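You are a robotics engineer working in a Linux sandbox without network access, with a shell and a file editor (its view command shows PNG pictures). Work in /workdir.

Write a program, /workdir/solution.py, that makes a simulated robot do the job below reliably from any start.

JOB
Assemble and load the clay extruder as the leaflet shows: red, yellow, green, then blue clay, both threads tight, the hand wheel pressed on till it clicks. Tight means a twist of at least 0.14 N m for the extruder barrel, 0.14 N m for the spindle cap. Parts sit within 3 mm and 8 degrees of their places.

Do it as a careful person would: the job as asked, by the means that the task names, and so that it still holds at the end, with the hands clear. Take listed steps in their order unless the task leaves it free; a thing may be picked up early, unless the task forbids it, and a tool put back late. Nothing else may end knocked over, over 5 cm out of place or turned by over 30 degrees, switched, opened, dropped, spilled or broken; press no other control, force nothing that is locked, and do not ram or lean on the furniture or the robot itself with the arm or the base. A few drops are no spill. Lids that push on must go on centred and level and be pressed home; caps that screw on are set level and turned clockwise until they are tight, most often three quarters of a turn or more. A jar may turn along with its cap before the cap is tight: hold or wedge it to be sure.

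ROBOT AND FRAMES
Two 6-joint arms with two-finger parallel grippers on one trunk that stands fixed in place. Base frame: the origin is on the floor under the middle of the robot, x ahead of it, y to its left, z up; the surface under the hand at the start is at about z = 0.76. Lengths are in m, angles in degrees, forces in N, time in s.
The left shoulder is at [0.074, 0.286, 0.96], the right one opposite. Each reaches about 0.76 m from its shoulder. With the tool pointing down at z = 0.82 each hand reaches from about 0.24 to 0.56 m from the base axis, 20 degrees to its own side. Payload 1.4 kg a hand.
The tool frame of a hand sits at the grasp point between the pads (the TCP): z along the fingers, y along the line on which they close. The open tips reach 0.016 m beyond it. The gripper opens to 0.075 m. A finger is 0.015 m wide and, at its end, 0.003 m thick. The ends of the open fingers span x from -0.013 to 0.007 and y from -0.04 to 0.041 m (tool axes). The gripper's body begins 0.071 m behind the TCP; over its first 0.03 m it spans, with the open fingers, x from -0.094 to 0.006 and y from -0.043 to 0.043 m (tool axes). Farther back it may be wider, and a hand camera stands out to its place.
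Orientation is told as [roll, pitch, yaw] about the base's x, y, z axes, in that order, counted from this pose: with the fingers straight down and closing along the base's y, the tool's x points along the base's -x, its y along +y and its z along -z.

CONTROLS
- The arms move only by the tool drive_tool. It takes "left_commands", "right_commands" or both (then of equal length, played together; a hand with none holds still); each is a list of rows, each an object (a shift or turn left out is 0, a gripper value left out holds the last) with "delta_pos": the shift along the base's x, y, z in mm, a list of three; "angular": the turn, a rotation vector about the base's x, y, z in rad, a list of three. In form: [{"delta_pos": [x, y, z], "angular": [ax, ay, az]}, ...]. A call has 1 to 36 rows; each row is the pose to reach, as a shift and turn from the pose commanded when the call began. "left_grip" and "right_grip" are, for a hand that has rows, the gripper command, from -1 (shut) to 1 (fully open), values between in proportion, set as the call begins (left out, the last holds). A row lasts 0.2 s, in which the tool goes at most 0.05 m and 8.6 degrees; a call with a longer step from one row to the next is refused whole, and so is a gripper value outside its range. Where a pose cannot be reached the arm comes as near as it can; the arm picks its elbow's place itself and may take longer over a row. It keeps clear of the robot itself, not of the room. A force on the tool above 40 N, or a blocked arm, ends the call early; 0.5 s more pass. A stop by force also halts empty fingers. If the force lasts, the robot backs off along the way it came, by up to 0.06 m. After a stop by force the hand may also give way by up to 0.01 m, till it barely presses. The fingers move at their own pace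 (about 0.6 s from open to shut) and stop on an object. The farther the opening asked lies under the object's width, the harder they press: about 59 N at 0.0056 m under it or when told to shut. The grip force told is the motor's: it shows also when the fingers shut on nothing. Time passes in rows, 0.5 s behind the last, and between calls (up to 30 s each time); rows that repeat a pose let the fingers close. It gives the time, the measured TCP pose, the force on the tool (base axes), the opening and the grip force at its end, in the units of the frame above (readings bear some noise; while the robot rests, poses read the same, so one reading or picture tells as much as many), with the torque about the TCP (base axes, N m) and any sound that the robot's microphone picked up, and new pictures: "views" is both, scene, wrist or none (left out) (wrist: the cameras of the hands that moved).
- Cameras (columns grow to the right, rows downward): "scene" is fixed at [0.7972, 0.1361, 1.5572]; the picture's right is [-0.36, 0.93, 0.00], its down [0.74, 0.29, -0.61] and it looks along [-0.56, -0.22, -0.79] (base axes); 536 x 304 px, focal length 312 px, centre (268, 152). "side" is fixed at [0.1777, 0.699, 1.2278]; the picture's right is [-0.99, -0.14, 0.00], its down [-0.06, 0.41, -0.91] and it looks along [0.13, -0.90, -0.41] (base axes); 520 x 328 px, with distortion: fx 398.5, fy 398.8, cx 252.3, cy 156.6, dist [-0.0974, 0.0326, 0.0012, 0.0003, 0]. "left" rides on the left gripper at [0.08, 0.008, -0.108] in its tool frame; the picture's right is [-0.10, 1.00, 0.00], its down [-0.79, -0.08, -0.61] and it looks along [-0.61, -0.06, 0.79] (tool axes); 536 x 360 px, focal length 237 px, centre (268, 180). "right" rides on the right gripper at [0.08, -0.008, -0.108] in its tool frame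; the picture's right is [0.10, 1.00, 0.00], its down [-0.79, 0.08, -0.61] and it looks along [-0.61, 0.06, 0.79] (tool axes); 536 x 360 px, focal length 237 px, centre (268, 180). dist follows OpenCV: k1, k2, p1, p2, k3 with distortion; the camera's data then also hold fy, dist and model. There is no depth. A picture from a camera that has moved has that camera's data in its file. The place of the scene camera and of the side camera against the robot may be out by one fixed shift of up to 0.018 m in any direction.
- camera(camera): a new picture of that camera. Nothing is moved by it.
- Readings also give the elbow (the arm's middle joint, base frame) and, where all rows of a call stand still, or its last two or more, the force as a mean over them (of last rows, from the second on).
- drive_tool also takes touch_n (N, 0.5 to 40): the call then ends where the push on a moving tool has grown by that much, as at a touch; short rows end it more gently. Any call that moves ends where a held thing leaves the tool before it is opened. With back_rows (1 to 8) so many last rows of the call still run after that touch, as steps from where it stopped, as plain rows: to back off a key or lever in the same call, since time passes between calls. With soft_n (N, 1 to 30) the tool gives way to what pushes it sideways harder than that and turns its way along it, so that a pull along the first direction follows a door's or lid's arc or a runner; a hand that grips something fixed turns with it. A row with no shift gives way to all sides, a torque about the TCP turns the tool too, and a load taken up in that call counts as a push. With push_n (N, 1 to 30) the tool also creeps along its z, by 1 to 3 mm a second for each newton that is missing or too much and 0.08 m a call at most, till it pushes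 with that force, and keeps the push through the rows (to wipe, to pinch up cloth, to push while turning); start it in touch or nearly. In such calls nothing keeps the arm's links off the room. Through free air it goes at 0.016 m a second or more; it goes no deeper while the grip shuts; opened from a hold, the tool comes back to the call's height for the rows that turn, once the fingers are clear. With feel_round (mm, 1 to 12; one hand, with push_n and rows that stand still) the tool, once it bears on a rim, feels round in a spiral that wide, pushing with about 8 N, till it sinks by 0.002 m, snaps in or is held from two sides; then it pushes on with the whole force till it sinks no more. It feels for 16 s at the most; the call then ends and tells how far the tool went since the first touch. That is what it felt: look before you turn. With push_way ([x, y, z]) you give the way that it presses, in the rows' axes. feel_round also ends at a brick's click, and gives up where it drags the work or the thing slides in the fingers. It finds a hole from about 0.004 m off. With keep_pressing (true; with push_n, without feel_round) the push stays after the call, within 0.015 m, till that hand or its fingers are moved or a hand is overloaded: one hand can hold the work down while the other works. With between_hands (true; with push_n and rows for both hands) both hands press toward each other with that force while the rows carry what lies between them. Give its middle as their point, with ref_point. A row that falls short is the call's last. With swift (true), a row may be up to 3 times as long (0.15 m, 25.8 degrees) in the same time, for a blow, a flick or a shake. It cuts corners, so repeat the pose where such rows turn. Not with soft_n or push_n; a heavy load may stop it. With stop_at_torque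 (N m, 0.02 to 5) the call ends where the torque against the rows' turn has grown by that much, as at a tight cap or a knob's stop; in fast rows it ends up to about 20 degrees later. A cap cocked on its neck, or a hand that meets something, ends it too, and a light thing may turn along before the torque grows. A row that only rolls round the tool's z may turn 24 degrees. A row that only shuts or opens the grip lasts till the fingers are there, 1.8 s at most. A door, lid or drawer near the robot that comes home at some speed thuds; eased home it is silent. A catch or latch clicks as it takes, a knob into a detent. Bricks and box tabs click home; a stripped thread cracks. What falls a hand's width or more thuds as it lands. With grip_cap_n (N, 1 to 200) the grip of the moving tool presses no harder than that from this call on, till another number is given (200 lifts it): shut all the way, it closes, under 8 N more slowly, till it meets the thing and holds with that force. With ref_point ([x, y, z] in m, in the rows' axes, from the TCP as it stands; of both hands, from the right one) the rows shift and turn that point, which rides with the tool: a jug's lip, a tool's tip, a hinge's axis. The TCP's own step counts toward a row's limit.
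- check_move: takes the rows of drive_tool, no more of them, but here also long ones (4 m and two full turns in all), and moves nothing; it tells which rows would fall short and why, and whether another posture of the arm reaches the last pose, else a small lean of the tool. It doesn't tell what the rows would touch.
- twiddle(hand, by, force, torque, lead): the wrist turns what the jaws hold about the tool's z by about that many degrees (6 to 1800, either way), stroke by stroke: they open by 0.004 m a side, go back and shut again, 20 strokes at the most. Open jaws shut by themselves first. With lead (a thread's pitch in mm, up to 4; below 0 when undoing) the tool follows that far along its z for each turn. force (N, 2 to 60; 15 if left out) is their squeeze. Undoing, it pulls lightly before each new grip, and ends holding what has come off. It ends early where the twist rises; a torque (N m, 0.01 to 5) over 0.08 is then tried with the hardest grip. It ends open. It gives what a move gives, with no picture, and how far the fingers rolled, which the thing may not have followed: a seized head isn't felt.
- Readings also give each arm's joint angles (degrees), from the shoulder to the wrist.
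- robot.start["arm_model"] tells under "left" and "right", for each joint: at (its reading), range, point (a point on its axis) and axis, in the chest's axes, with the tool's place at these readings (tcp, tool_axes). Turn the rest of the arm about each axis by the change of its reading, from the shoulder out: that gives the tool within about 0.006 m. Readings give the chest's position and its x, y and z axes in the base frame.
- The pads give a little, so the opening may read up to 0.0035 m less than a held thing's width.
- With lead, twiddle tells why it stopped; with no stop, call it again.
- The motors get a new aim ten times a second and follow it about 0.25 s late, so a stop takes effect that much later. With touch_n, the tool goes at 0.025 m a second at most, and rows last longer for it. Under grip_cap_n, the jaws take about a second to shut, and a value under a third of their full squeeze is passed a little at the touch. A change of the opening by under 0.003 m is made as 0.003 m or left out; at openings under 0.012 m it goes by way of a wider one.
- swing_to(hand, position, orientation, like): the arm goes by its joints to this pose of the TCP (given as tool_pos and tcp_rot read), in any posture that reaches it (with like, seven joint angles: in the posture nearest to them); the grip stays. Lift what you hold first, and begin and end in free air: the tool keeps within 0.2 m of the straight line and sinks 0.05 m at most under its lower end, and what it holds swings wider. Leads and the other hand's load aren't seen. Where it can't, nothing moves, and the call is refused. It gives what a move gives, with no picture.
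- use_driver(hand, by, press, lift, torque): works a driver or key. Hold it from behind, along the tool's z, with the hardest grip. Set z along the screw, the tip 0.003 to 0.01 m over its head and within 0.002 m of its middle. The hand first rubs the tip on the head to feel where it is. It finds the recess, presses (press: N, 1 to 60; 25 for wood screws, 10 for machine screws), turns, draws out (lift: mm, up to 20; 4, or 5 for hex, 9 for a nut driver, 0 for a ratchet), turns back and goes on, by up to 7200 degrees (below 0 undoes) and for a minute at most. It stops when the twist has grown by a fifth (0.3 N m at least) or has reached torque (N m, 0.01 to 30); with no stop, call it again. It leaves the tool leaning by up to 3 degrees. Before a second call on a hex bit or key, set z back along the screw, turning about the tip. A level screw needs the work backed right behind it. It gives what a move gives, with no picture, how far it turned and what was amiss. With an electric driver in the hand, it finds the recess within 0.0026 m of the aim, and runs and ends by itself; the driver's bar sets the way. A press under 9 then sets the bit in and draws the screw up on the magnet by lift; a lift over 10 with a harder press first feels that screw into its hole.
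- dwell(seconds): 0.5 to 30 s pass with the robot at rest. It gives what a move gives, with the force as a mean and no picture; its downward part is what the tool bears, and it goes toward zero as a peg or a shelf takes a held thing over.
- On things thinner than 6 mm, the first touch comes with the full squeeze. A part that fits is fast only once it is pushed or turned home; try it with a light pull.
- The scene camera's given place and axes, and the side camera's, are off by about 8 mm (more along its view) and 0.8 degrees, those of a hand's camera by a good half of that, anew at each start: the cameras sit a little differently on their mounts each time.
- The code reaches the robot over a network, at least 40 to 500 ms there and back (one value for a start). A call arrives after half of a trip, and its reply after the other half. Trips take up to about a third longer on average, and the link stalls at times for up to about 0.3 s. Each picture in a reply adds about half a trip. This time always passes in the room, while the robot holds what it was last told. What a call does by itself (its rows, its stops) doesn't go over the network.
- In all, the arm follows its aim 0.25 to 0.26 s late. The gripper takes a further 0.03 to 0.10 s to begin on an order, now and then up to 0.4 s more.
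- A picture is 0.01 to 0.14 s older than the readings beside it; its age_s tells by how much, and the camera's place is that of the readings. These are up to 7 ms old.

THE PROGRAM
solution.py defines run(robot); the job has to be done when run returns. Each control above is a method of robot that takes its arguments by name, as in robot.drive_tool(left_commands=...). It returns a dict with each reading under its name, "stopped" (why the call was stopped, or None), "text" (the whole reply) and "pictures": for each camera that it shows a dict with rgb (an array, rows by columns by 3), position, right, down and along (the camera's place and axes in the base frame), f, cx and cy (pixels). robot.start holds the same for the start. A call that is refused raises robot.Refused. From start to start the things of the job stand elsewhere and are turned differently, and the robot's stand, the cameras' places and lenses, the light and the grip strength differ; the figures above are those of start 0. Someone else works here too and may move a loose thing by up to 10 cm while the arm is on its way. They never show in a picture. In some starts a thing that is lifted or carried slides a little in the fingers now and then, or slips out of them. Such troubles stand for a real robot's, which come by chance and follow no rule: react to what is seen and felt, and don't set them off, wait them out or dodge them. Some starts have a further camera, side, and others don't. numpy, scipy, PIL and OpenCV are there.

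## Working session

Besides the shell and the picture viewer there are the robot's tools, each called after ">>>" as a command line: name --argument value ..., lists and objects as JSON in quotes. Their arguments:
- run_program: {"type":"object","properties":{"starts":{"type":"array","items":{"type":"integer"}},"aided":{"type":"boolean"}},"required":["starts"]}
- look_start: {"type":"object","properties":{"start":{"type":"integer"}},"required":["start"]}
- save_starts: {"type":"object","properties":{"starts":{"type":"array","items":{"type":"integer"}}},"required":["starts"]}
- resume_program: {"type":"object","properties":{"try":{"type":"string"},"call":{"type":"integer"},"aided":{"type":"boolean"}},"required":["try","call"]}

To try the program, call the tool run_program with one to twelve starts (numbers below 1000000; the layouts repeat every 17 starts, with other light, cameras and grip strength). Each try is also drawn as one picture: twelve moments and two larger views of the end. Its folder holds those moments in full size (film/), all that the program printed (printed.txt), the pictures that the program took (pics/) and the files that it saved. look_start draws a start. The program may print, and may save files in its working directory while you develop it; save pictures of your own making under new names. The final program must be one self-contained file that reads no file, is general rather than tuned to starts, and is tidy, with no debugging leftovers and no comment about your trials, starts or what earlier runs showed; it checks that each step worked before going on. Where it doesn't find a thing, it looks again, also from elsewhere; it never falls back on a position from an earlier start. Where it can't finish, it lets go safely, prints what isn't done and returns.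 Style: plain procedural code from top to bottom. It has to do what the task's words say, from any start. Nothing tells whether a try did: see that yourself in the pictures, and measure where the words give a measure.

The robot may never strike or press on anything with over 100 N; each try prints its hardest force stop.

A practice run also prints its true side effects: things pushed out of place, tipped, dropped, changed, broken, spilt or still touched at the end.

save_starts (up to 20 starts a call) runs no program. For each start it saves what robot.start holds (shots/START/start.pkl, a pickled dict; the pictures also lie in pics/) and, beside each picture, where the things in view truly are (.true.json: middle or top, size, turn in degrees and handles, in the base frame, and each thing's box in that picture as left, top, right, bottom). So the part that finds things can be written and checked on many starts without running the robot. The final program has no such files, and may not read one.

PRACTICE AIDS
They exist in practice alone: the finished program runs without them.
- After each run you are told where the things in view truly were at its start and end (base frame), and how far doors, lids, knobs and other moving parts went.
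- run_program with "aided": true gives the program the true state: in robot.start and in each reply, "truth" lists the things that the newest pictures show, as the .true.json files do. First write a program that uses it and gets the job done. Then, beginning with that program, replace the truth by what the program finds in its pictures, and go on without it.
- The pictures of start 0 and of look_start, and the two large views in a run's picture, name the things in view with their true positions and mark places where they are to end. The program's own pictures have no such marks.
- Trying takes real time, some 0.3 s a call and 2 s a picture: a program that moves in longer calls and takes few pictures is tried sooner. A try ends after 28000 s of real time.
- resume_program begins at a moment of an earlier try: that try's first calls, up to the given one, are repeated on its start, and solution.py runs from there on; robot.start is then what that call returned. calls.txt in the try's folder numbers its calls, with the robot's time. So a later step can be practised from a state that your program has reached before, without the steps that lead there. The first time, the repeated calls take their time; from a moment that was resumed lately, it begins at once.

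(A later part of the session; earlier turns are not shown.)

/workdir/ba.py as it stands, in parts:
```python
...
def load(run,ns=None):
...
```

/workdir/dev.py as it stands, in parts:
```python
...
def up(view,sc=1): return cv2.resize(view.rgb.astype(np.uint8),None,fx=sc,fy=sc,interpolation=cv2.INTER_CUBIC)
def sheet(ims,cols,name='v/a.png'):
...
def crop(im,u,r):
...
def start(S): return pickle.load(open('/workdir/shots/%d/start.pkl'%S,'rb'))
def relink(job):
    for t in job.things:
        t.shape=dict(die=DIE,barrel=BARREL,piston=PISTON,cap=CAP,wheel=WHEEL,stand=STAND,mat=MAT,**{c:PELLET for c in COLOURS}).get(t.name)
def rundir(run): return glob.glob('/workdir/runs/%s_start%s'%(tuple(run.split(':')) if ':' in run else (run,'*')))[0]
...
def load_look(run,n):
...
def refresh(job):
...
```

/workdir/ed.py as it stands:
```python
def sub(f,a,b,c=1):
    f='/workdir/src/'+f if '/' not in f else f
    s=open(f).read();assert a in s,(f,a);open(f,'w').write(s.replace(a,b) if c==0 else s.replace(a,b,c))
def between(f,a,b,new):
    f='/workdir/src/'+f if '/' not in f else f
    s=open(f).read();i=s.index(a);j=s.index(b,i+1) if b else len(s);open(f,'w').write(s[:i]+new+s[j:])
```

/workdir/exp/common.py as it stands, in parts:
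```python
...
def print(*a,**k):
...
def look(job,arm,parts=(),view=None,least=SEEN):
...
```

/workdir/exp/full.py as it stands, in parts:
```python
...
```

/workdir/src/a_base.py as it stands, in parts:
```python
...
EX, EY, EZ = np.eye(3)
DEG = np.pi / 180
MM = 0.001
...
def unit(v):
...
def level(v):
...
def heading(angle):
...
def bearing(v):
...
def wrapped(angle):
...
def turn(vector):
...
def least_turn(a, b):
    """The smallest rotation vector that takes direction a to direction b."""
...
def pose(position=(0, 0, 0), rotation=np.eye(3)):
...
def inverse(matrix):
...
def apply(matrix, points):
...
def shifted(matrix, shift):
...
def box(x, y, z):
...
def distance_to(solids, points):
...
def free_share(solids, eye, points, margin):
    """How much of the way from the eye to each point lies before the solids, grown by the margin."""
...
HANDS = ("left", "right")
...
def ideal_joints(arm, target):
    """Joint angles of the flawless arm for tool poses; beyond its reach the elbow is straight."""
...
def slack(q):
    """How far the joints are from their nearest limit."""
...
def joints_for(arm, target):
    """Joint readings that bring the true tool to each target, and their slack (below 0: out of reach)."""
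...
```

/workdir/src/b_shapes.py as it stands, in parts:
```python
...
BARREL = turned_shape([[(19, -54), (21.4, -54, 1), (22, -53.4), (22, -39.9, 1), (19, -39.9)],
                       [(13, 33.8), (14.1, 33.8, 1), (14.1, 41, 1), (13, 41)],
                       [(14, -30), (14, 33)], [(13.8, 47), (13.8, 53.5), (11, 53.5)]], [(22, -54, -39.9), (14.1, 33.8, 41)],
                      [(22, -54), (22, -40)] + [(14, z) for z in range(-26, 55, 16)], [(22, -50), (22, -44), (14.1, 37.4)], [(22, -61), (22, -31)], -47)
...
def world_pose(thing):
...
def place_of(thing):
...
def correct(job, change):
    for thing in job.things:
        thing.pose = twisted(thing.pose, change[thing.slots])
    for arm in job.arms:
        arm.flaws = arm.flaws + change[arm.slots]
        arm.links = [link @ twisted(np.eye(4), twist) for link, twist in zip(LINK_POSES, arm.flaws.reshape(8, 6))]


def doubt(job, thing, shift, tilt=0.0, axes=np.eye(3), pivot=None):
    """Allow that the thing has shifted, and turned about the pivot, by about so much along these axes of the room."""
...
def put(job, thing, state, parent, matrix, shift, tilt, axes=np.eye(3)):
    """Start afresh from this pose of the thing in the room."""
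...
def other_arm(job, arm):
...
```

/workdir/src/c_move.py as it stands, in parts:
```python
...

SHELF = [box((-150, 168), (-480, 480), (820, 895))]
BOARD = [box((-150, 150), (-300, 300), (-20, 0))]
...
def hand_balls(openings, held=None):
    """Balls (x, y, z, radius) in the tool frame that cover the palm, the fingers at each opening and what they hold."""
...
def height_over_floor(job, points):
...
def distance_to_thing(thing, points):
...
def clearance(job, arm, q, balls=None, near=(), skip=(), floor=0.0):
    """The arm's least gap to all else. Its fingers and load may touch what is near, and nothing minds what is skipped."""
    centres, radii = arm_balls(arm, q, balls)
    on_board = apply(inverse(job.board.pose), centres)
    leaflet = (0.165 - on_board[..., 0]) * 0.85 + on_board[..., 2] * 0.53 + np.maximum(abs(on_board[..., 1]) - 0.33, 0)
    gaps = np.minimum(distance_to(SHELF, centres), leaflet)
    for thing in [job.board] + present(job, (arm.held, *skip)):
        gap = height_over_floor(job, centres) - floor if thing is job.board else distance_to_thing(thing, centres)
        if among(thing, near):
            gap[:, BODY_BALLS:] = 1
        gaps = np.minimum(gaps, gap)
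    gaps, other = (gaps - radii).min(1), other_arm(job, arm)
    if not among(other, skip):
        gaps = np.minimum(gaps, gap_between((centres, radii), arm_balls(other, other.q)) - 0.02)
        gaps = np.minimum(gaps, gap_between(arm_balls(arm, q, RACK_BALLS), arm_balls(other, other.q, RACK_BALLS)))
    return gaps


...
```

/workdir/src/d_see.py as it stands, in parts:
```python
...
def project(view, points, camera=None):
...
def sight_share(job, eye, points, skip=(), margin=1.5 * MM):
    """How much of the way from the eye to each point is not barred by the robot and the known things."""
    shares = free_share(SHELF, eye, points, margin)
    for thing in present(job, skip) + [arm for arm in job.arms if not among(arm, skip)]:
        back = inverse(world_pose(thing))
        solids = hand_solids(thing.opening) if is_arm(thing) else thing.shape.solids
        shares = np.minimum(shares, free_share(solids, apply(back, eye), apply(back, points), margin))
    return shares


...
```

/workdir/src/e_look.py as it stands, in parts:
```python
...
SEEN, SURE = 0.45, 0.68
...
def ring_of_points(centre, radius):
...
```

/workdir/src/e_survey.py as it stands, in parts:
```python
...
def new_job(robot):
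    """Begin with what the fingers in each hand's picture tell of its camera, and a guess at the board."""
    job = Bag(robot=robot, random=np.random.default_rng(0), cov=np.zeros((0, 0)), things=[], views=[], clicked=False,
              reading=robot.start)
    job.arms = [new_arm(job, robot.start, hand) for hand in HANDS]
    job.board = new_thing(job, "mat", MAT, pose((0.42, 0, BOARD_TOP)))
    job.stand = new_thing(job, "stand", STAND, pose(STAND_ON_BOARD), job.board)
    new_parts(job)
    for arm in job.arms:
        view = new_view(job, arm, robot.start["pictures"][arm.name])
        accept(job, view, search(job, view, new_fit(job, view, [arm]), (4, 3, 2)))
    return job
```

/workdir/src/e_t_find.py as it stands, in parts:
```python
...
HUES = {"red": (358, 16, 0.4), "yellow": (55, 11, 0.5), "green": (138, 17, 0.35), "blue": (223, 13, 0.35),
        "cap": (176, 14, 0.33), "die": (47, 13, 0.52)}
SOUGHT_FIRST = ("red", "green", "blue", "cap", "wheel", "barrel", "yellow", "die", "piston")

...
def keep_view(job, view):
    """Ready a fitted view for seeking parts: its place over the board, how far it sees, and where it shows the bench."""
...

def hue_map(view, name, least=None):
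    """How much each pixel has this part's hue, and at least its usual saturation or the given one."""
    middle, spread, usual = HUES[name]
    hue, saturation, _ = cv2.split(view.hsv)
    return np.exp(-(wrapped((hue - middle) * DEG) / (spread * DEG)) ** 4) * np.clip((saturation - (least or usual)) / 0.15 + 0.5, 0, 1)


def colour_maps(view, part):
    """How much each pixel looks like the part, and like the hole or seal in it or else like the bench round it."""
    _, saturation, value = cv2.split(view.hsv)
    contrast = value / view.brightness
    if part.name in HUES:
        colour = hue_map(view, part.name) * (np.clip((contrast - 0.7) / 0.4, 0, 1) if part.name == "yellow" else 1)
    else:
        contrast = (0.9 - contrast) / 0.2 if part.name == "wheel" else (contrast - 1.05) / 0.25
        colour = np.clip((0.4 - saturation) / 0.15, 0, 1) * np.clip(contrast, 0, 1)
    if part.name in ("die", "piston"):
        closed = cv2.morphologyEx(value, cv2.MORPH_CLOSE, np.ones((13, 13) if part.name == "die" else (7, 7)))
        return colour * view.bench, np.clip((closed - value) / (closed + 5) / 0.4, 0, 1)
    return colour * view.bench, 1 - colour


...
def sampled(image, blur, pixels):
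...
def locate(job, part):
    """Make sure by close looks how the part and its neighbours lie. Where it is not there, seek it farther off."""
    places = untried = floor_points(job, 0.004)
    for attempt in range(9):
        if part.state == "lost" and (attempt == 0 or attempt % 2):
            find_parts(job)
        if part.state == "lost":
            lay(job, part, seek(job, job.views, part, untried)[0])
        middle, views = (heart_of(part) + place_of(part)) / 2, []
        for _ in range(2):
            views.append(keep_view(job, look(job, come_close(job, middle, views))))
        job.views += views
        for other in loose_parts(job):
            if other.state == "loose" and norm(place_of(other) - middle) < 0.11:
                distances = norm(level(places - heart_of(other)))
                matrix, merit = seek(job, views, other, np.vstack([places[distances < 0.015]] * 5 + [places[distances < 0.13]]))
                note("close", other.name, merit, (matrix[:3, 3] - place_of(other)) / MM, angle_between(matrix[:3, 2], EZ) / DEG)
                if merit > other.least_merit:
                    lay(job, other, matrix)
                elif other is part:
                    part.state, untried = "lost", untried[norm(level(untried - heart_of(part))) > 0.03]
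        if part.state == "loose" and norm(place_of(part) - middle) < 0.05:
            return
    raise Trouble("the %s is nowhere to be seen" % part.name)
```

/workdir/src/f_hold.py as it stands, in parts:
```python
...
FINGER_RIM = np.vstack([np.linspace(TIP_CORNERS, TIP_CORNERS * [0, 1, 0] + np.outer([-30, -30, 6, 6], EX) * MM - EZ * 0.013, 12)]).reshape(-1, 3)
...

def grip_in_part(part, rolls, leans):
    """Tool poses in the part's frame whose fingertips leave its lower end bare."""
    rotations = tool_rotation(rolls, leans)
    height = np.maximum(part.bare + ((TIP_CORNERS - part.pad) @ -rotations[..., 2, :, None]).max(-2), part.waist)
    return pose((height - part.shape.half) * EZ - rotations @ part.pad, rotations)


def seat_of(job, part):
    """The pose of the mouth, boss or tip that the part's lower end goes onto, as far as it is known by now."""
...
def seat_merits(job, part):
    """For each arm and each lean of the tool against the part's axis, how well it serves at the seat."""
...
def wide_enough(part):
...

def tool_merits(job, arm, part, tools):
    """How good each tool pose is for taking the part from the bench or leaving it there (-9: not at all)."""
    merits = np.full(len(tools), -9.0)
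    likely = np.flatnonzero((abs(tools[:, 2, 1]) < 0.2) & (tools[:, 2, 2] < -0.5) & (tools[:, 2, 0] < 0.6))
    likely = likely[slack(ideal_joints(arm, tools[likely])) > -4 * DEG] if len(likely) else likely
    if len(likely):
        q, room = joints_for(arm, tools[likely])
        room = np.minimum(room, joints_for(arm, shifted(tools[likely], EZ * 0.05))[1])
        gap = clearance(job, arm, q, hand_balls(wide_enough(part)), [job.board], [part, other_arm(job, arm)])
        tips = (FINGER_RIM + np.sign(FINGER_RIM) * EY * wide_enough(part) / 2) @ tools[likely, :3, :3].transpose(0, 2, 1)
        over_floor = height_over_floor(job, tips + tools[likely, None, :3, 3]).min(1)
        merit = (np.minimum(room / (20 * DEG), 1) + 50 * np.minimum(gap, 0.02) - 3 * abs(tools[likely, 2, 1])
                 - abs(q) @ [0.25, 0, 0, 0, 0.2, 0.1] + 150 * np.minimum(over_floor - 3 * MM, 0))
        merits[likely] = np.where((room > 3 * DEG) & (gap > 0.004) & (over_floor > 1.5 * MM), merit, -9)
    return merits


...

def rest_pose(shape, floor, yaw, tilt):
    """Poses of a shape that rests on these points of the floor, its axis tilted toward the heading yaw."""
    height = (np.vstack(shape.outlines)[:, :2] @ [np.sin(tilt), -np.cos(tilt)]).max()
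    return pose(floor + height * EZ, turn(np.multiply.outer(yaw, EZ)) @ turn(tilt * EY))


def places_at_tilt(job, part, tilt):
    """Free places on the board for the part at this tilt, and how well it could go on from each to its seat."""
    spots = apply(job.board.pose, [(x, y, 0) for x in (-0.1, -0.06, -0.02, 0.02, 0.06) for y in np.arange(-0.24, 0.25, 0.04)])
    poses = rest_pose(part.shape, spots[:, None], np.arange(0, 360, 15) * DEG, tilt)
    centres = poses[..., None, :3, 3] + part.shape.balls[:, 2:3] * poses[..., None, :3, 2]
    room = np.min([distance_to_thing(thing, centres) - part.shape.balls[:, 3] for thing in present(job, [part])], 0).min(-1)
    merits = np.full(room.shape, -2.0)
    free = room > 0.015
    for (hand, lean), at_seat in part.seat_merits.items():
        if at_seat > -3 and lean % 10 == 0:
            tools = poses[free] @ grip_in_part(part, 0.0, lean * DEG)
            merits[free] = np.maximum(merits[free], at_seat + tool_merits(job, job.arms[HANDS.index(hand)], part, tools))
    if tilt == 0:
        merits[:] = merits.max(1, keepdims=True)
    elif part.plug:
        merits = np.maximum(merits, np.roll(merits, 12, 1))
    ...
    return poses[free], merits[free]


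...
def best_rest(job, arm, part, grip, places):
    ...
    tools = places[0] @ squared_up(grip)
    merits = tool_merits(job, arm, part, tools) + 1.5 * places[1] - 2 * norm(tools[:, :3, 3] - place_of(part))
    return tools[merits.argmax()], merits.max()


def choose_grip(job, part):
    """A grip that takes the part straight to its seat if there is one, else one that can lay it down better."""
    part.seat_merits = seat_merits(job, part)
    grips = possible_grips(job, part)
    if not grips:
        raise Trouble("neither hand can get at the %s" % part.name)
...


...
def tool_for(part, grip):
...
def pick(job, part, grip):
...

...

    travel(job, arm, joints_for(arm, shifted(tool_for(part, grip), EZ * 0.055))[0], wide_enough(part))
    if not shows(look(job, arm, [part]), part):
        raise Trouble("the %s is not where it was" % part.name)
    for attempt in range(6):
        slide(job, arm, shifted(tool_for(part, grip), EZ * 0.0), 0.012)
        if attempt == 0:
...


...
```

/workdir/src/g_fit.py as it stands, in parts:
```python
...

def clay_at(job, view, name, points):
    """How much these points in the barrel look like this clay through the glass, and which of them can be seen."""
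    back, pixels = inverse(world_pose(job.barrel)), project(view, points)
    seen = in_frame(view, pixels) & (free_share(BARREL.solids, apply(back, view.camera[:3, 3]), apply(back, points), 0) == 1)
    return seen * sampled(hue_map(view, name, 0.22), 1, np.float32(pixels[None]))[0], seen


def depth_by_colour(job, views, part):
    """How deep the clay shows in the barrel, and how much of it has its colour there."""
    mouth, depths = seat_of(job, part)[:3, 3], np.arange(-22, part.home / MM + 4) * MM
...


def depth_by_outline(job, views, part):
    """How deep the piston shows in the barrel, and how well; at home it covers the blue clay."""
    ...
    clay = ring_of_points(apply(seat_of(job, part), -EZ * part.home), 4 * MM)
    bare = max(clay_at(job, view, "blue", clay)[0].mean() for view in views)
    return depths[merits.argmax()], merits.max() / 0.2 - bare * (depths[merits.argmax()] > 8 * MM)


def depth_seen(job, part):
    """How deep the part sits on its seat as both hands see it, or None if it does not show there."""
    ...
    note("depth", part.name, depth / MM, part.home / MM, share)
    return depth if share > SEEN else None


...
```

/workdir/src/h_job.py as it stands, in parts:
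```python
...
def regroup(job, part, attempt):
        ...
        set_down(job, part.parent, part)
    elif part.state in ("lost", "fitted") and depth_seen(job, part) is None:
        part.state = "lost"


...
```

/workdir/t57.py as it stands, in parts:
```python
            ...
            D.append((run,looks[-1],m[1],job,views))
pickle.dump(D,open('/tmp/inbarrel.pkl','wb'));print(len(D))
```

```bash
cd /workdir && cat > /tmp/p.py <<'EOF'
from ed import *
between('e_t_find.py','def hue_map','def colour_maps','''def hue_map(view, middle, spread, least):
    """How much each pixel has about this hue and at least this saturation."""
    hue, saturation, _ = cv2.split(view.hsv)
    return np.exp(-(wrapped((hue - middle) * DEG) / (spread * DEG)) ** 4) * np.clip((saturation - least) / 0.15 + 0.5, 0, 1)


''')
sub('e_t_find.py','hue_map(view, part.name) *','hue_map(view, *HUES[part.name]) *')
sub('e_t_find.py','SOUGHT_FIRST =','HUES_IN_GLASS = {"red": (5, 25, 0.17), "yellow": (65, 21, 0.38), "green": (139, 21, 0.29), "blue": (213, 20, 0.28)}\nSOUGHT_FIRST =')
between('g_fit.py','def clay_at','def depth_by_colour','''def clay_at(job, view, name, points):
    """How much these points in the barrel look like this clay through the glass, and which of them can be seen."""
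    back, pixels = inverse(world_pose(job.barrel)), np.float32(project(view, points)[None])
    seen = free_share(BARREL.solids, apply(back, view.camera[:3, 3]), apply(back, points), 0) == 1
    seen &= sampled(np.float32(view.free), 1, pixels)[0] > 0.9
    return seen * sampled(hue_map(view, *HUES_IN_GLASS[name]), 1, pixels)[0], seen


''')
EOF
PYTHONPATH=. python /tmp/p.py; cat > t59.py <<'EOF'
from dev import *
D=pickle.load(open('/tmp/inbarrel.pkl','rb'));N=['barrel','red','yellow','green','blue','piston'];R={}
for run,n,name,job,views in D:
    relink(job);k=N.index(name)
    for i in range(1,6):
        if i not in (k,k+1): continue
        part=getattr(job,N[i]);d,s=(depth_by_outline if part is job.piston else depth_by_colour)(job,views,part)
        R.setdefault((i,i<=k),[]).append('%s:%.0f/%.2f'%(run.split(':')[1],(d-part.home)/MM,s))
for key in sorted(R): print(N[key[0]],key[1],' '.join(R[key]))
EOF
python t59.py
```

```text
red False 10:-90/0.00 10:-68/0.00 10:-57/0.00 10:-43/0.00 10:-58/0.00 10:-78/0.00 13:-74/0.00 13:-55/0.00 13:-83/0.00 13:-49/0.00 1:-17/0.00 10:-68/0.00 13:-60/0.00 4:-60/0.00 0:-60/0.00 2:-68/0.00 3:-68/0.00 4:-68/0.00 6:-60/0.00
red True 1:-5/1.67 10:-4/1.67 13:-4/1.62 0:-4/1.61 2:-4/1.67 3:-5/1.56 6:-4/1.68
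yellow False 1:-46/0.00 10:-41/0.00 13:-72/0.00 0:-41/0.00 2:-41/0.00 3:-76/0.00 6:-50/0.00
yellow True 1:-2/1.89 10:-3/1.68 13:-3/1.81 0:-2/1.81 2:-2/1.68 3:-2/1.84 3:-1/1.83 3:-1/1.69 3:-2/1.75 3:-2/1.78 6:-2/1.80
green False 1:-23/0.00 10:-23/0.00 13:-23/0.01 0:-30/0.00 2:-32/0.00 3:-29/0.00 3:-55/0.00 3:-32/0.01 3:-32/0.00 3:-23/0.02 6:-32/0.01
green True 1:-3/1.71 10:-3/1.73 13:-2/1.84 0:-3/1.56 2:-2/1.59 6:-3/1.88
blue False 1:-5/0.00 10:-13/0.09 13:-31/0.00 0:-5/0.00 2:-14/0.00 6:-5/0.00
blue True 1:-1/1.68 1:0/1.65 1:0/1.65 1:0/1.64 1:-1/1.70 10:-1/1.65 13:-1/1.67 13:-1/1.66 13:-1/1.70 13:-1/1.69 2:-1/1.73 6:0/1.60
piston False 1:-19/0.63 1:-20/0.48 1:-12/0.32 1:-1/0.33 1:1/0.31 10:-1/0.89 13:-6/0.24 13:-2/0.41 13:-2/0.63 13:-2/0.66 2:-3/0.35 6:-1/0.61
piston True 1:-0/0.93 10:0/0.94 13:-0/0.95 2:-0/1.00 6:0/0.87
```

```bash
cd /workdir && cat > t60.py <<'EOF'
from dev import *
import re,os
ims=[]
for run in ('037:1','037:10','037:13','039:2','039:6'):
    T=open(rundir(run)+'/debug.txt').read().split('\n');looks=[];sel=[]
    for l in T:
        if l.startswith('  look'): looks.append(int(l.split()[1]))
        if l.startswith('align piston') and not sel: sel+=looks[-2:]
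        if l.startswith('depth piston'): sel+=looks[-2:];break
    out=[]
    for n in sel:
        job,arm,view,parts=load_look(run,n);refresh(job);v=keep_view(job,look(job,arm,parts,view));v.bench=v.free
        clay = ring_of_points(apply(seat_of(job, job.piston), -EZ * job.piston.home), 4 * MM);c,s=clay_at(job,v,'blue',clay)
        out.append('%d el%.2f %.2f/%.1f'%(n,unit(v.camera[:3,3]-clay[0])[2],c.mean(),s.mean()))
        ims.append(crop(up(v,3),project(v,clay.mean(0))*3,90)[::-1,::-1])
    print(run,out)
sheet(ims,8)
EOF
python t60.py
```

```text
037:1 ['323 el0.27 0.00/0.0', '324 el0.54 0.00/0.0', '349 el0.57 0.00/0.0', '351 el0.45 0.00/0.0']
037:10 ['315 el0.13 0.00/0.0', '316 el0.63 0.00/0.0', '354 el0.61 0.00/0.0', '356 el0.27 0.00/0.0']
037:13 ['438 el0.13 0.00/0.0', '439 el0.70 0.00/0.0', '450 el0.66 0.00/0.0', '452 el0.38 0.00/0.0']
039:2 ['345 el0.17 0.00/0.0', '346 el0.61 0.00/0.0', '359 el0.40 0.00/0.0', '361 el0.65 0.00/0.0']
039:6 ['376 el0.24 0.00/0.0', '377 el0.52 0.00/0.0', '402 el0.54 0.00/0.0', '404 el0.29 0.00/0.0']
```

View /workdir/v/a.png

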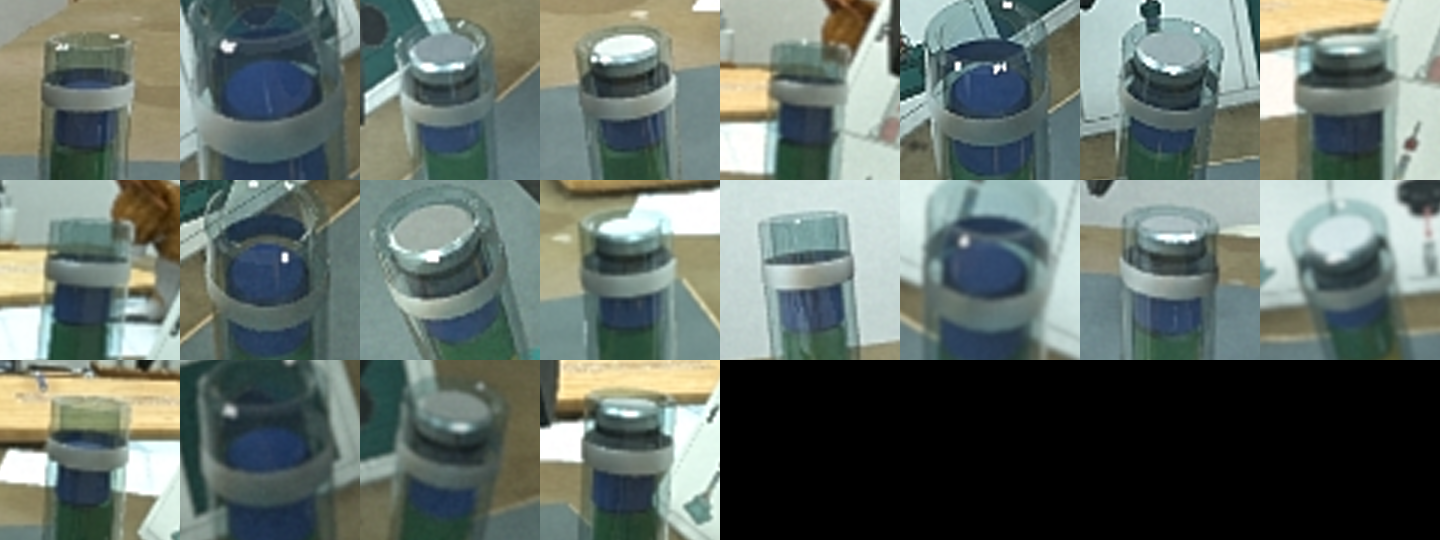

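```bash
cd /workdir && cat > /tmp/p.py <<'EOF'
from ed import *
# piston check
between('g_fit.py','def clay_at','def depth_by_outline','''def clay_at(view, name, points):
    """How much these points in the barrel look like this clay through the glass."""
    return sampled(hue_map(view, *HUES_IN_GLASS[name]) * view.free, 1, np.float32(project(view, points)[None]))[0]


def depth_by_colour(job, views, part):
    """How deep the clay shows in the barrel, and how much of it has its colour there."""
    mouth, depths = seat_of(job, part)[:3, 3], np.arange(-22, part.home / MM + 4) * MM
    back, colour, count = inverse(world_pose(job.barrel)), 0, 0
    for view in views:
        eye = view.camera[:3, 3]
        for angle in bearing(eye - mouth) + np.array([-30, 0, 30]) * DEG:
            points = mouth + 9 * MM * heading(angle) - np.outer(depths, EZ)
            seen = free_share(BARREL.solids, apply(back, eye), apply(back, points), 0) == 1
            seen &= sampled(np.float32(view.free), 1, np.float32(project(view, points)[None]))[0] > 0.9
            colour += np.convolve(seen * clay_at(view, part.name, points), np.ones(17), "valid")
            count += np.convolve(seen, np.ones(17), "valid")
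    best = np.argmax(colour - 0.4 * count + 300 * depths[16:])
    return depths[16 + best] + MM, 1.5 * colour[best] / (count[best] + 5)


''')
sub('g_fit.py','clay_at(job, view, "blue", clay)[0].mean()','clay_at(view, "blue", clay).mean()')
# shelf
sub('c_move.py','SHELF = [box((-150, 168), (-480, 480), (820, 895))]','SHELF = [box((-150, 163), (-480, 480), (788, 867))]')
sub('c_move.py','distance_to(SHELF, centres)','distance_to(SHELF, apply(inverse(job.trunk), centres))')
sub('d_see.py','shares = free_share(SHELF, eye, points, margin)','shares = free_share(SHELF, apply(inverse(job.trunk), eye), apply(inverse(job.trunk), points), margin)')
sub('b_shapes.py','''arm.flaws.reshape(8, 6))]
''','''arm.flaws.reshape(8, 6))]
    left, right = (arm.base + arm.flaws[:3] for arm in job.arms)
    job.trunk = pose(level(sum(arm.flaws[:3] for arm in job.arms)) / 2, turn(least_turn(EY, level(left - right))))
''')
sub('e_survey.py','reading=robot.start)','reading=robot.start, trunk=np.eye(4))')
sub('/workdir/dev.py','def relink(job):\n','def relink(job):\n    correct(job,np.zeros(len(job.cov)))\n')
sub('/workdir/exp/common.py','def relink(job):\n','def relink(job):\n    correct(job,np.zeros(len(job.cov)))\n')
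# grips
sub('f_hold.py','def grip_in_part(part, rolls, leans):','def grip_in_part(part, rolls, leans, lift=0.0):')
sub('f_hold.py','return pose((height - part.shape.half) * EZ','return pose((height + lift - part.shape.half) * EZ')
between('f_hold.py','def tool_merits','def rest_pose','''def tool_merits(job, arm, part, tools, opening):
    """How good each tool pose is for taking the part from the bench or leaving it there (-9: not at all)."""
    merits = np.full(len(tools), -9.0)
    likely = np.flatnonzero((abs(tools[:, 2, 1]) < 0.3) & (tools[:, 2, 2] < -0.5) & (tools[:, 2, 0] < 0.6))
    likely = likely[slack(ideal_joints(arm, tools[likely])) > -4 * DEG] if len(likely) else likely
    if len(likely):
        tools = tools[likely]
        q, room = joints_for(arm, tools)
        room = np.minimum(room, joints_for(arm, shifted(tools, EZ * 0.055))[1])
        gap = clearance(job, arm, q, hand_balls(opening), [job.board], [part, other_arm(job, arm)])
        tips = (FINGER_RIM + np.sign(FINGER_RIM) * EY * opening / 2) @ tools[:, :3, :3].transpose(0, 2, 1)
        over_floor = height_over_floor(job, tips + tools[:, None, :3, 3]).min(1)
        merit = (np.minimum(room / (20 * DEG), 1) + np.interp(gap, [0, 0.005, 0.02], [-1, 0.25, 1])
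                 + np.interp(over_floor, [0, 1.5 * MM, 3 * MM], [-1.2, -0.25, 0])
                 + np.interp(abs(tools[:, 2, 1]), [0, 0.2, 0.3], [0, -0.6, -1.6]) - abs(q) @ [0.25, 0, 0, 0, 0.2, 0.1])
        merits[likely] = np.where((room > 2 * DEG) & (gap > 0) & (over_floor > 0), np.maximum(merit, -2), -9)
    return merits


def possible_grips(job, part, lift, opening):
    """For each arm and lean, the best grip that it can take on the part where it lies."""
    grips = []
    rolls, leans = np.meshgrid(np.arange(0, 360, 5), np.arange(-175, 180, 5))
    in_part = grip_in_part(part, rolls.ravel() * DEG, leans.ravel() * DEG, lift)
    cost = 0.3 * (opening < wide_enough(part)) + 0.3 * (lift != 0)
    for flip in (np.eye(4), pose(rotation=np.diag([1.0, -1, -1])))[:1 + part.plug]:
        for arm in job.arms:
            merits = tool_merits(job, arm, part, world_pose(part) @ flip @ in_part, opening) - cost
            for lean, row, options in zip(leans[:, 0], merits.reshape(rolls.shape), in_part.reshape(*rolls.shape, 4, 4)):
                if row.max() > -3:
                    grips.append(Bag(arm=arm, flip=flip, lean=lean, opening=opening, merit=row.max(),
                                     in_part=options[row.argmax()]))
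    return grips


''')
sub('f_hold.py','tool_merits(job, job.arms[HANDS.index(hand)], part, tools))','tool_merits(job, job.arms[HANDS.index(hand)], part, tools, wide_enough(part)))')
sub('f_hold.py','merits = tool_merits(job, arm, part, tools) + 1.5','merits = tool_merits(job, arm, part, tools, wide_enough(part)) + 1.5')
sub('f_hold.py','''    grips = possible_grips(job, part)
''','''    grips = possible_grips(job, part, 0.0, wide_enough(part))
    if max([grip.merit for grip in grips], default=0) < 1:
        for lift in (0, -16, 16, 30) if part is job.barrel else (0, 1.5, 3):
            grips += possible_grips(job, part, lift * MM, part.width + 0.011)
''')
sub('f_hold.py','EZ * 0.055))[0], wide_enough(part))','EZ * 0.055))[0], grip.opening)')
EOF
PYTHONPATH=. python /tmp/p.py; python t59.py | tail -3; cat > t61.py <<'EOF'
from dev import *
for run,n,nm in (('039:5',57,'die'),('039:0',324,'blue'),('039:4',140,'barrel')):
    job,arm,view,parts=load_look(run,n);refresh(job);p=getattr(job,nm);t=time.time()
    g=choose_grip(job,p);tl=tool_for(p,g);print(nm,g.arm.name,g.lean,g.merit,g.opening,p.seat_merits.get((g.arm.name,g.lean)),tl[:3,2],tl[:3,1],apply(g.in_part,p.pad),'%.1fs'%(time.time()-t))
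EOF
OMP_NUM_THREADS=1 python t61.py
```

```text
blue True 1:-1/1.26 1:0/1.24 1:0/1.24 1:0/1.23 1:-1/1.28 10:-1/1.23 13:-1/1.25 13:-1/1.25 13:-1/1.27 13:-1/1.26 2:-1/1.29 6:0/1.20
piston False 1:-19/0.63 1:-20/0.48 1:-12/0.32 1:-1/-0.18 1:1/-0.19 10:-1/0.27 13:-6/0.09 13:-2/0.14 13:-2/-0.03 13:-2/0.00 2:-3/0.23 6:-1/-0.00
piston True 1:-0/0.83 10:0/0.75 13:-0/0.95 2:-0/0.94 6:0/0.80
die left 0 0.9697704599529582 0.044 0.3250424944607624 [-0.0081  0.0022 -1.    ] [-0.0003  1.      0.0022] [0.    0.    0.004] 0.6s
blue right -10 1.8397125056413712 0.040999999999999995 None [-0.1664  0.0042 -0.986 ] [-0.0003  1.      0.0043] [0.     0.     0.0047] 1.7s
barrel left 145 -1.174762552563402 0.039 None [ 0.7431 -0.2251 -0.6302] [ 0.12    0.9713 -0.2054] [ 0.     0.    -0.012] 0.6s
```

```bash
cd /workdir && sed -i 's/(0, -16, 16, 30) if part is job.barrel/(0, -22, 22, 44) if part is job.barrel/' src/f_hold.py && cat > t62.py <<'EOF'
from dev import *
rng=np.random.default_rng(int(sys.argv[1]));N=int(sys.argv[2])
for run,n in (('039:0',24),('039:2',24),('039:4',24))[int(sys.argv[1])::2]:
    job,arm,view,parts=load_look(run,n);refresh(job)
    for p in job.parts: p.state='lost'
    for nm in ('die','barrel','red','cap','wheel'):
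        p=getattr(job,nm);res=[];bad=[]
        while len(res)<N:
            spot=apply(job.board.pose,[rng.uniform(-.13,.13),rng.uniform(-.28,.28),0]);tilt=rng.choice(list(p.rest_tilts)+([np.pi] if nm=='wheel' else []))
            m=rest_pose(p.shape,spot,rng.uniform(0,6.28),tilt);c=apply(m,p.shape.balls[:,:3])
            if (distance_to_thing(job.stand,c)-p.shape.balls[:,3]).min()<0: continue
            put(job,p,'loose',job.board,m,MM,DEG)
            g=possible_grips(job,p,0,wide_enough(p))
            if max([x.merit for x in g],default=0)<1:
                for lift in (0,-22,22,44) if p is job.barrel else (0,1.5,3): g+=possible_grips(job,p,lift*MM,p.width+.011)
            b=max([x.merit for x in g],default=-9);res.append(b)
            if b<-1: bad.append('(%.0f,%.0f t%.0f y%.0f %.1f)'%(*(m[:2,3]-place_of(job.stand)[:2])/MM,tilt/DEG,bearing(m[:3,2])/DEG,b))
        p.state='lost';res=np.array(res)
        print(run,'%.2f'%place_of(job.stand)[0],nm,'none %.2f <0 %.2f'%((res<-5).mean(),(res<0).mean()),' '.join(bad[:7]),flush=True)
EOF
(OMP_NUM_THREADS=1 python t62.py 0 40 > /tmp/a0 & OMP_NUM_THREADS=1 python t62.py 1 60 > /tmp/a1; wait); cat /tmp/a0 /tmp/a1
```

```text
039:0 0.42 die none 0.00 <0 0.03 
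039:0 0.42 barrel none 0.00 <0 0.03 (73,2 t95 y-89 -1.3)
039:0 0.42 red none 0.00 <0 0.03 
039:0 0.42 cap none 0.00 <0 0.03 
039:0 0.42 wheel none 0.00 <0 0.00 
039:4 0.56 die none 0.03 <0 0.05 (50,-76 t90 y-57 -2.3) (-3,-76 t90 y-32 -9.0)
039:4 0.56 barrel none 0.00 <0 0.03 
039:4 0.56 red none 0.00 <0 0.00 
039:4 0.56 cap none 0.00 <0 0.15 
039:4 0.56 wheel none 0.05 <0 0.07 (78,-43 t180 y103 -9.0) (58,100 t180 y-142 -9.0)
039:2 0.52 die none 0.00 <0 0.00 
039:2 0.52 barrel none 0.00 <0 0.00 
039:2 0.52 red none 0.00 <0 0.02 
039:2 0.52 cap none 0.00 <0 0.03 
039:2 0.52 wheel none 0.00 <0 0.02 
```

```bash
cd /workdir && cat > /tmp/p.py <<'EOF'
from ed import *
sub('g_fit.py','def depth_seen(job, part):','def depth_seen(job, part, least=SEEN):')
sub('g_fit.py','return depth if share > SEEN else None','return depth if share > least else None')
sub('h_job.py','depth_seen(job, part) is None:\n        part.state = "lost"','depth_seen(job, part, 0.62 if attempt < 3 else 0.4) is None:\n        part.state = "lost"')
sub('e_t_find.py','for attempt in range(9):\n        if part.state == "lost" and (attempt == 0 or attempt % 2):','for attempt in range(6):\n        if part.state == "lost" and attempt in (0, 1, 4):')
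EOF
PYTHONPATH=. python /tmp/p.py; python build.py exp/common.py exp/full.py; python -c "import solution"
```

```text
(no output)
```

>>> run_program --starts '[0,4,5,7,8,9,11,12,14,15,16,3]' --aided true

```text
start 0: the simulator could not run this start; take another

start 4: the program ran to its end; ended at 2036 s after 800 calls; force stops 0; side effects: none; picture: runs/040_start4/film.png
truly, at the start (base frame, m): brass die middle [0.466, 0.02, 0.774], turned -117.0 degrees; clay pellet middle [0.358, 0.066, 0.77], turned 89.0 degrees; clay pellet middle [0.461, -0.252, 0.778], turned -126.0 degrees; clay pellet middle [0.46, -0.027, 0.778], turned -35.0 degrees; clay pellet middle [0.477, -0.137, 0.778], turned -132.0 degrees; piston middle [0.617, 0.217, 0.776], turned -74.0 degrees; extruder barrel middle [0.471, 0.119, 0.788], turned -65.0 degrees; spindle cap middle [0.383, -0.072, 0.779], turned 161.0 degrees; hand wheel middle [0.388, -0.256, 0.782], turned 115.0 degrees; extruder board middle [0.52, -0.04, 0.764], turned -90.0 degrees; extruder stand middle [0.57, -0.04, 0.799], turned -90.0 degrees
truly, at the end (base frame, m): brass die middle [0.57, -0.044, 0.829], turned -112.0 degrees; clay pellet middle [0.57, -0.044, 0.844], turned 111.0 degrees; clay pellet middle [0.569, -0.044, 0.862], turned -108.0 degrees; clay pellet middle [0.57, -0.045, 0.88], turned -36.0 degrees; clay pellet middle [0.57, -0.045, 0.898], turned -126.0 degrees; piston middle [0.57, -0.044, 0.914], turned -97.0 degrees; extruder barrel middle [0.57, -0.045, 0.869], turned 166.0 degrees; spindle cap middle [0.57, -0.045, 0.947], turned -144.0 degrees; hand wheel middle [0.57, -0.045, 0.985], turned 98.0 degrees
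truly, parts that move: cat's head turns from -20 (shut) to 20 (open) degrees: -0 at the start, -0 to -0 on the way, -0 at the end

start 5: the program did not end by itself; ended at 140 s after 51 calls; force stops 0; side effects: none; picture: runs/040_start5/film.png
truly, at the start (base frame, m): brass die middle [0.205, 0.122, 0.765], turned 2.0 degrees; clay pellet middle [0.299, -0.172, 0.778], turned -32.0 degrees; clay pellet middle [0.237, -0.108, 0.778], turned -19.0 degrees; clay pellet middle [0.377, 0.118, 0.778], turned -18.0 degrees; clay pellet middle [0.246, 0.088, 0.778], turned 82.0 degrees; piston middle [0.231, 0.21, 0.776], turned 71.0 degrees; extruder barrel middle [0.391, 0.209, 0.788], turned -81.0 degrees; spindle cap middle [0.447, -0.233, 0.783], turned 42.0 degrees; hand wheel middle [0.327, 0.036, 0.782], turned -155.0 degrees; extruder board middle [0.37, 0.01, 0.764], turned -90.0 degrees; extruder stand middle [0.42, 0.01, 0.799], turned -90.0 degrees; extruder leaflet middle [0.642, -0.006, 0.893], turned -89.0 degrees
truly, at the end (base frame, m): brass die middle [0.205, 0.122, 0.765], turned 2.0 degrees; clay pellet middle [0.299, -0.172, 0.778], turned -32.0 degrees; clay pellet middle [0.237, -0.108, 0.778], turned -19.0 degrees; clay pellet middle [0.377, 0.118, 0.778], turned -18.0 degrees; clay pellet middle [0.246, 0.088, 0.778], turned 82.0 degrees; piston middle [0.231, 0.21, 0.776], turned 71.0 degrees; extruder barrel middle [0.391, 0.209, 0.788], turned -81.0 degrees; spindle cap middle [0.447, -0.233, 0.783], turned 42.0 degrees; hand wheel middle [0.327, 0.036, 0.782], turned -155.0 degrees; extruder board middle [0.37, 0.01, 0.764], turned -90.0 degrees; extruder stand middle [0.42, 0.01, 0.799], turned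 -90.0 degrees; bead board middle [0.365, 0.038, 0.455], turned -90.0 degrees

start 7: the program ran to its end; ended at 1315 s after 530 calls; force stops 0; side effects: none; picture: runs/040_start7/film.png
truly, at the start (base frame, m): brass die middle [0.294, -0.157, 0.774], turned 89.0 degrees; clay pellet middle [0.507, -0.261, 0.778], turned -163.0 degrees; clay pellet middle [0.231, 0.074, 0.778], turned -131.0 degrees; clay pellet middle [0.407, -0.246, 0.778], turned -162.0 degrees; clay pellet middle [0.239, -0.112, 0.778], turned -56.0 degrees; piston middle [0.388, 0.321, 0.77], turned 77.0 degrees; extruder barrel middle [0.343, 0.181, 0.788], turned 64.0 degrees; spindle cap middle [0.315, 0.028, 0.783], turned -158.0 degrees; hand wheel middle [0.262, -0.056, 0.782], turned 65.0 degrees; extruder stand middle [0.42, 0.01, 0.799], turned -90.0 degrees; extruder board middle [0.37, 0.01, 0.764], turned -90.0 degrees; extruder leaflet middle [0.655, 0.063, 0.893], turned -92.0 degrees
truly, at the end (base frame, m): brass die middle [0.421, 0.011, 0.829], turned 80.0 degrees; clay pellet middle [0.42, 0.01, 0.844], turned -131.0 degrees; clay pellet middle [0.42, 0.011, 0.862], turned 149.0 degrees; clay pellet middle [0.421, 0.01, 0.88], turned -125.0 degrees; clay pellet middle [0.42, 0.01, 0.898], turned -92.0 degrees; piston middle [0.42, 0.01, 0.914], turned -39.0 degrees; extruder barrel middle [0.42, 0.01, 0.869], turned 154.0 degrees; spindle cap middle [0.42, 0.01, 0.947], turned 157.0 degrees; hand wheel middle [0.42, 0.01, 0.985], turned 37.0 degrees
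truly, parts that move: cat's head turns from -20 (shut) to 20 (open) degrees: -0 at the start, -0 to -0 on the way, -0 at the end

start 8: the simulator could not run this start; take another

start 9: the simulator could not run this start; take another

start 11: the simulator could not run this start; take another

start 12: the simulator could not run this start; take another

start 14: the program ran to its end; ended at 1557 s after 587 calls; force stops 0; side effects: none; picture: runs/040_start14/film.png
truly, at the start (base frame, m): brass die middle [0.426, -0.075, 0.774], turned -118.0 degrees; clay pellet middle [0.531, -0.147, 0.778], turned 48.0 degrees; clay pellet middle [0.344, -0.17, 0.778], turned 104.0 degrees; clay pellet middle [0.394, -0.183, 0.778], turned 97.0 degrees; clay pellet middle [0.435, -0.304, 0.778], turned -86.0 degrees; piston middle [0.455, 0.276, 0.77], turned 0.0 degrees; extruder barrel middle [0.36, 0.145, 0.788], turned 71.0 degrees; spindle cap middle [0.417, 0.044, 0.783], turned 80.0 degrees; hand wheel middle [0.516, -0.3, 0.782], turned -56.0 degrees; extruder board middle [0.47, -0.04, 0.764], turned -90.0 degrees; extruder stand middle [0.52, -0.04, 0.799], turned -90.0 degrees
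truly, at the end (base frame, m): brass die middle [0.52, -0.04, 0.829], turned -123.0 degrees; clay pellet middle [0.52, -0.04, 0.844], turned 57.0 degrees; clay pellet middle [0.521, -0.039, 0.862], turned 132.0 degrees; clay pellet middle [0.52, -0.04, 0.88], turned 106.0 degrees; clay pellet middle [0.52, -0.04, 0.898], turned -55.0 degrees; piston middle [0.521, -0.039, 0.914], turned -143.0 degrees; extruder barrel middle [0.521, -0.039, 0.869], turned -155.0 degrees; spindle cap middle [0.521, -0.039, 0.947], turned 146.0 degrees; hand wheel middle [0.521, -0.039, 0.985], turned -32.0 degrees
truly, parts that move: cat's head turns from -20 (shut) to 20 (open) degrees: -0 at the start, -0 to -0 on the way, -0 at the end

start 15: the simulator could not run this start; take another

start 16: the program ran to its end; ended at 1234 s after 475 calls; force stops 0; side effects: none; picture: runs/040_start16/film.png
truly, at the start (base frame, m): brass die middle [0.308, 0.225, 0.774], turned 114.0 degrees; clay pellet middle [0.284, -0.151, 0.778], turned -47.0 degrees; clay pellet middle [0.371, 0.063, 0.778], turned 45.0 degrees; clay pellet middle [0.239, -0.098, 0.778], turned 5.0 degrees; clay pellet middle [0.346, -0.286, 0.778], turned 71.0 degrees; piston middle [0.236, 0.171, 0.776], turned 115.0 degrees; extruder barrel middle [0.293, -0.03, 0.788], turned 76.0 degrees; spindle cap middle [0.428, -0.17, 0.783], turned 69.0 degrees; hand wheel middle [0.277, -0.315, 0.782], turned -177.0 degrees; extruder board middle [0.37, -0.04, 0.764], turned -90.0 degrees; extruder stand middle [0.42, -0.04, 0.799], turned -90.0 degrees; extruder leaflet middle [0.636, -0.036, 0.893], turned -91.0 degrees
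truly, at the end (base frame, m): brass die middle [0.421, -0.04, 0.829], turned 109.0 degrees; clay pellet middle [0.421, -0.039, 0.862], turned 55.0 degrees; clay pellet middle [0.421, -0.039, 0.88], turned -46.0 degrees; clay pellet middle [0.421, -0.04, 0.898], turned 97.0 degrees; piston middle [0.42, -0.04, 0.914], turned 60.0 degrees; extruder barrel middle [0.42, -0.04, 0.869], turned -75.0 degrees; spindle cap middle [0.42, -0.04, 0.947], turned -138.0 degrees; hand wheel middle [0.42, -0.04, 0.985], turned -75.0 degrees; extruder board middle [0.37, -0.04, 0.764], turned -90.0 degrees; extruder stand middle [0.42, -0.04, 0.799], turned -90.0 degrees

start 3: the program ran to its end; ended at 1297 s after 533 calls; force stops 0; side effects: none; picture: runs/040_start3/film.png
truly, at the start (base frame, m): brass die middle [0.489, 0.265, 0.77], turned 169.0 degrees; clay pellet middle [0.469, -0.354, 0.769], turned 68.0 degrees; clay pellet middle [0.37, -0.284, 0.778], turned -171.0 degrees; clay pellet middle [0.548, -0.149, 0.778], turned -137.0 degrees; clay pellet middle [0.54, -0.236, 0.778], turned 28.0 degrees; piston middle [0.383, 0.042, 0.776], turned 131.0 degrees; extruder barrel middle [0.443, 0.17, 0.788], turned -135.0 degrees; spindle cap middle [0.552, -0.31, 0.783], turned -149.0 degrees; hand wheel middle [0.411, -0.055, 0.782], turned -91.0 degrees; extruder board middle [0.47, -0.04, 0.764], turned -90.0 degrees; extruder stand middle [0.52, -0.04, 0.799], turned -90.0 degrees
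truly, at the end (base frame, m): brass die middle [0.519, -0.041, 0.829], turned 38.0 degrees; clay pellet middle [0.519, -0.041, 0.844], turned -177.0 degrees; clay pellet middle [0.519, -0.04, 0.862], turned -148.0 degrees; clay pellet middle [0.52, -0.041, 0.88], turned -138.0 degrees; clay pellet middle [0.52, -0.04, 0.898], turned 69.0 degrees; piston middle [0.519, -0.041, 0.914], turned 112.0 degrees; extruder barrel middle [0.519, -0.041, 0.869], turned -162.0 degrees; spindle cap middle [0.519, -0.041, 0.947], turned -167.0 degrees; hand wheel middle [0.519, -0.041, 0.985], turned -96.0 degrees
truly, parts that move: cat's head turns from -20 (shut) to 20 (open) degrees: -0 at the start, -0 to -0 on the way, -0 at the end
```

```bash
cd /workdir; ls -d runs/040*; python sm.py 040 2>&1; for s in 0 5 8; do ls runs/040_start$s | head -5; cat runs/040_start$s/printed.txt | tail -5; done; free -m; df -h /workdir /tmp | cat; du -sh runs; dmesg 2>/dev/null | tail -5; cat /sys/fs/cgroup/memory.events /sys/fs/cgroup/memory.max 2>/dev/null
```

```text
runs/040_start0
runs/040_start11
runs/040_start12
runs/040_start14
runs/040_start15
runs/040_start16
runs/040_start3
runs/040_start4
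runs/040_start5
runs/040_start7
runs/040_start8
runs/040_start9
## start0 done 5 [] set-ins 5 grips 7 surveys 1
## start3 done 9 ['== end t=1297 cpu=257'] set-ins 9 grips 10 surveys 1
   TEXT ['heard: snap', 'stopped in row 4 (right hand): the arm## start4 done 9 ['== end t=2036 cpu=417'] set-ins 9 grips 12 surveys 7
   41 t=109 die the fingers closed to 0 mm not on the die mount fetch pick close_on
   435 t=1053 piston the piston does not show in its place mount
   533 t=1320 piston the piston is nowhere to be seen mount fetch locate
   630 t=1592 piston the piston is nowhere to be seen mount fetch locate
   TEXT ['heard: snap', 'stopped in row 7 (right hand): the arm## start5 done 0 [] set-ins 0 grips 3 surveys 1
   30 t=85 die the die is not where it was mount fetch pick
   39 t=111 die the die is not where it was mount fetch pick
## start7 done 9 ['== end t=1315 cpu=240'] set-ins 9 grips 9 surveys 1
   TEXT ['heard: snap']## start8 done 6 [] set-ins 7 grips 6 surveys 1
## start9 done 7 [] set-ins 7 grips 8 surveys 1
   TEXT ['heard: thud']   366 t=979 cap the cap is not where it was mount fetch pick
## start11 done 1 [] set-ins 1 grips 1 surveys 1
## start12 done 0 [] set-ins 0 grips 4 surveys 1
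   32 t=84 die the left arm was stopped: row 8 (row 8: the arm would meet the robots body; short by 0.035 m and 3.0 degrees) mount fetch pick slide follow drive
   45 t=118 die the left arm was stopped: row 6 (row 6: the arm would meet the robots body; short by 0.014 m and 1.0 degrees) mount fetch pick slide follow drive
   58 t=151 die the left arm was stopped: row 5 (row 5: the arm would meet the robots body; short by 0.003 m and 0.0 degrees) mount fetch pick slide follow drive
   71 t=191 die the left arm was stopped: row 5 (row 5: the arm would meet the robots body; short by 0.013 m and 2.0 degrees) mount fetch pick slide follow drive
## start14 done 9 ['== end t=1557 cpu=257'] set-ins 9 grips 9 surveys 2
   177 t=467 barrel the barrel does not show in its place mount
   TEXT ['heard: snap', 'stopped in row 4 (right hand): the arm## start15 done 1 [] set-ins 1 grips 2 surveys 1
## start16 done 9 ['== end t=1234 cpu=270'] set-ins 9 grips 9 surveys 1
   TEXT ['heard: snap']ck_169.pkl
ck_24.pkl
ck_258.pkl
ck_302.pkl
ck_384.pkl
calls.txt
ck_24.pkl
ck_33.pkl
ck_42.pkl
debug.txt
ck_200.pkl
ck_230.pkl
ck_24.pkl
ck_261.pkl
ck_308.pkl
               total        used        free      shared  buff/cache   available
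Mem:            3984         381        2751          13        1088        3603
Swap:              0           0           0
Filesystem      Size  Used Avail Use% Mounted on
/dev/vda        252G  8.4G   73G  11% /
/dev/vda        252G  8.4G   73G  11% /
6.1G	runs
```

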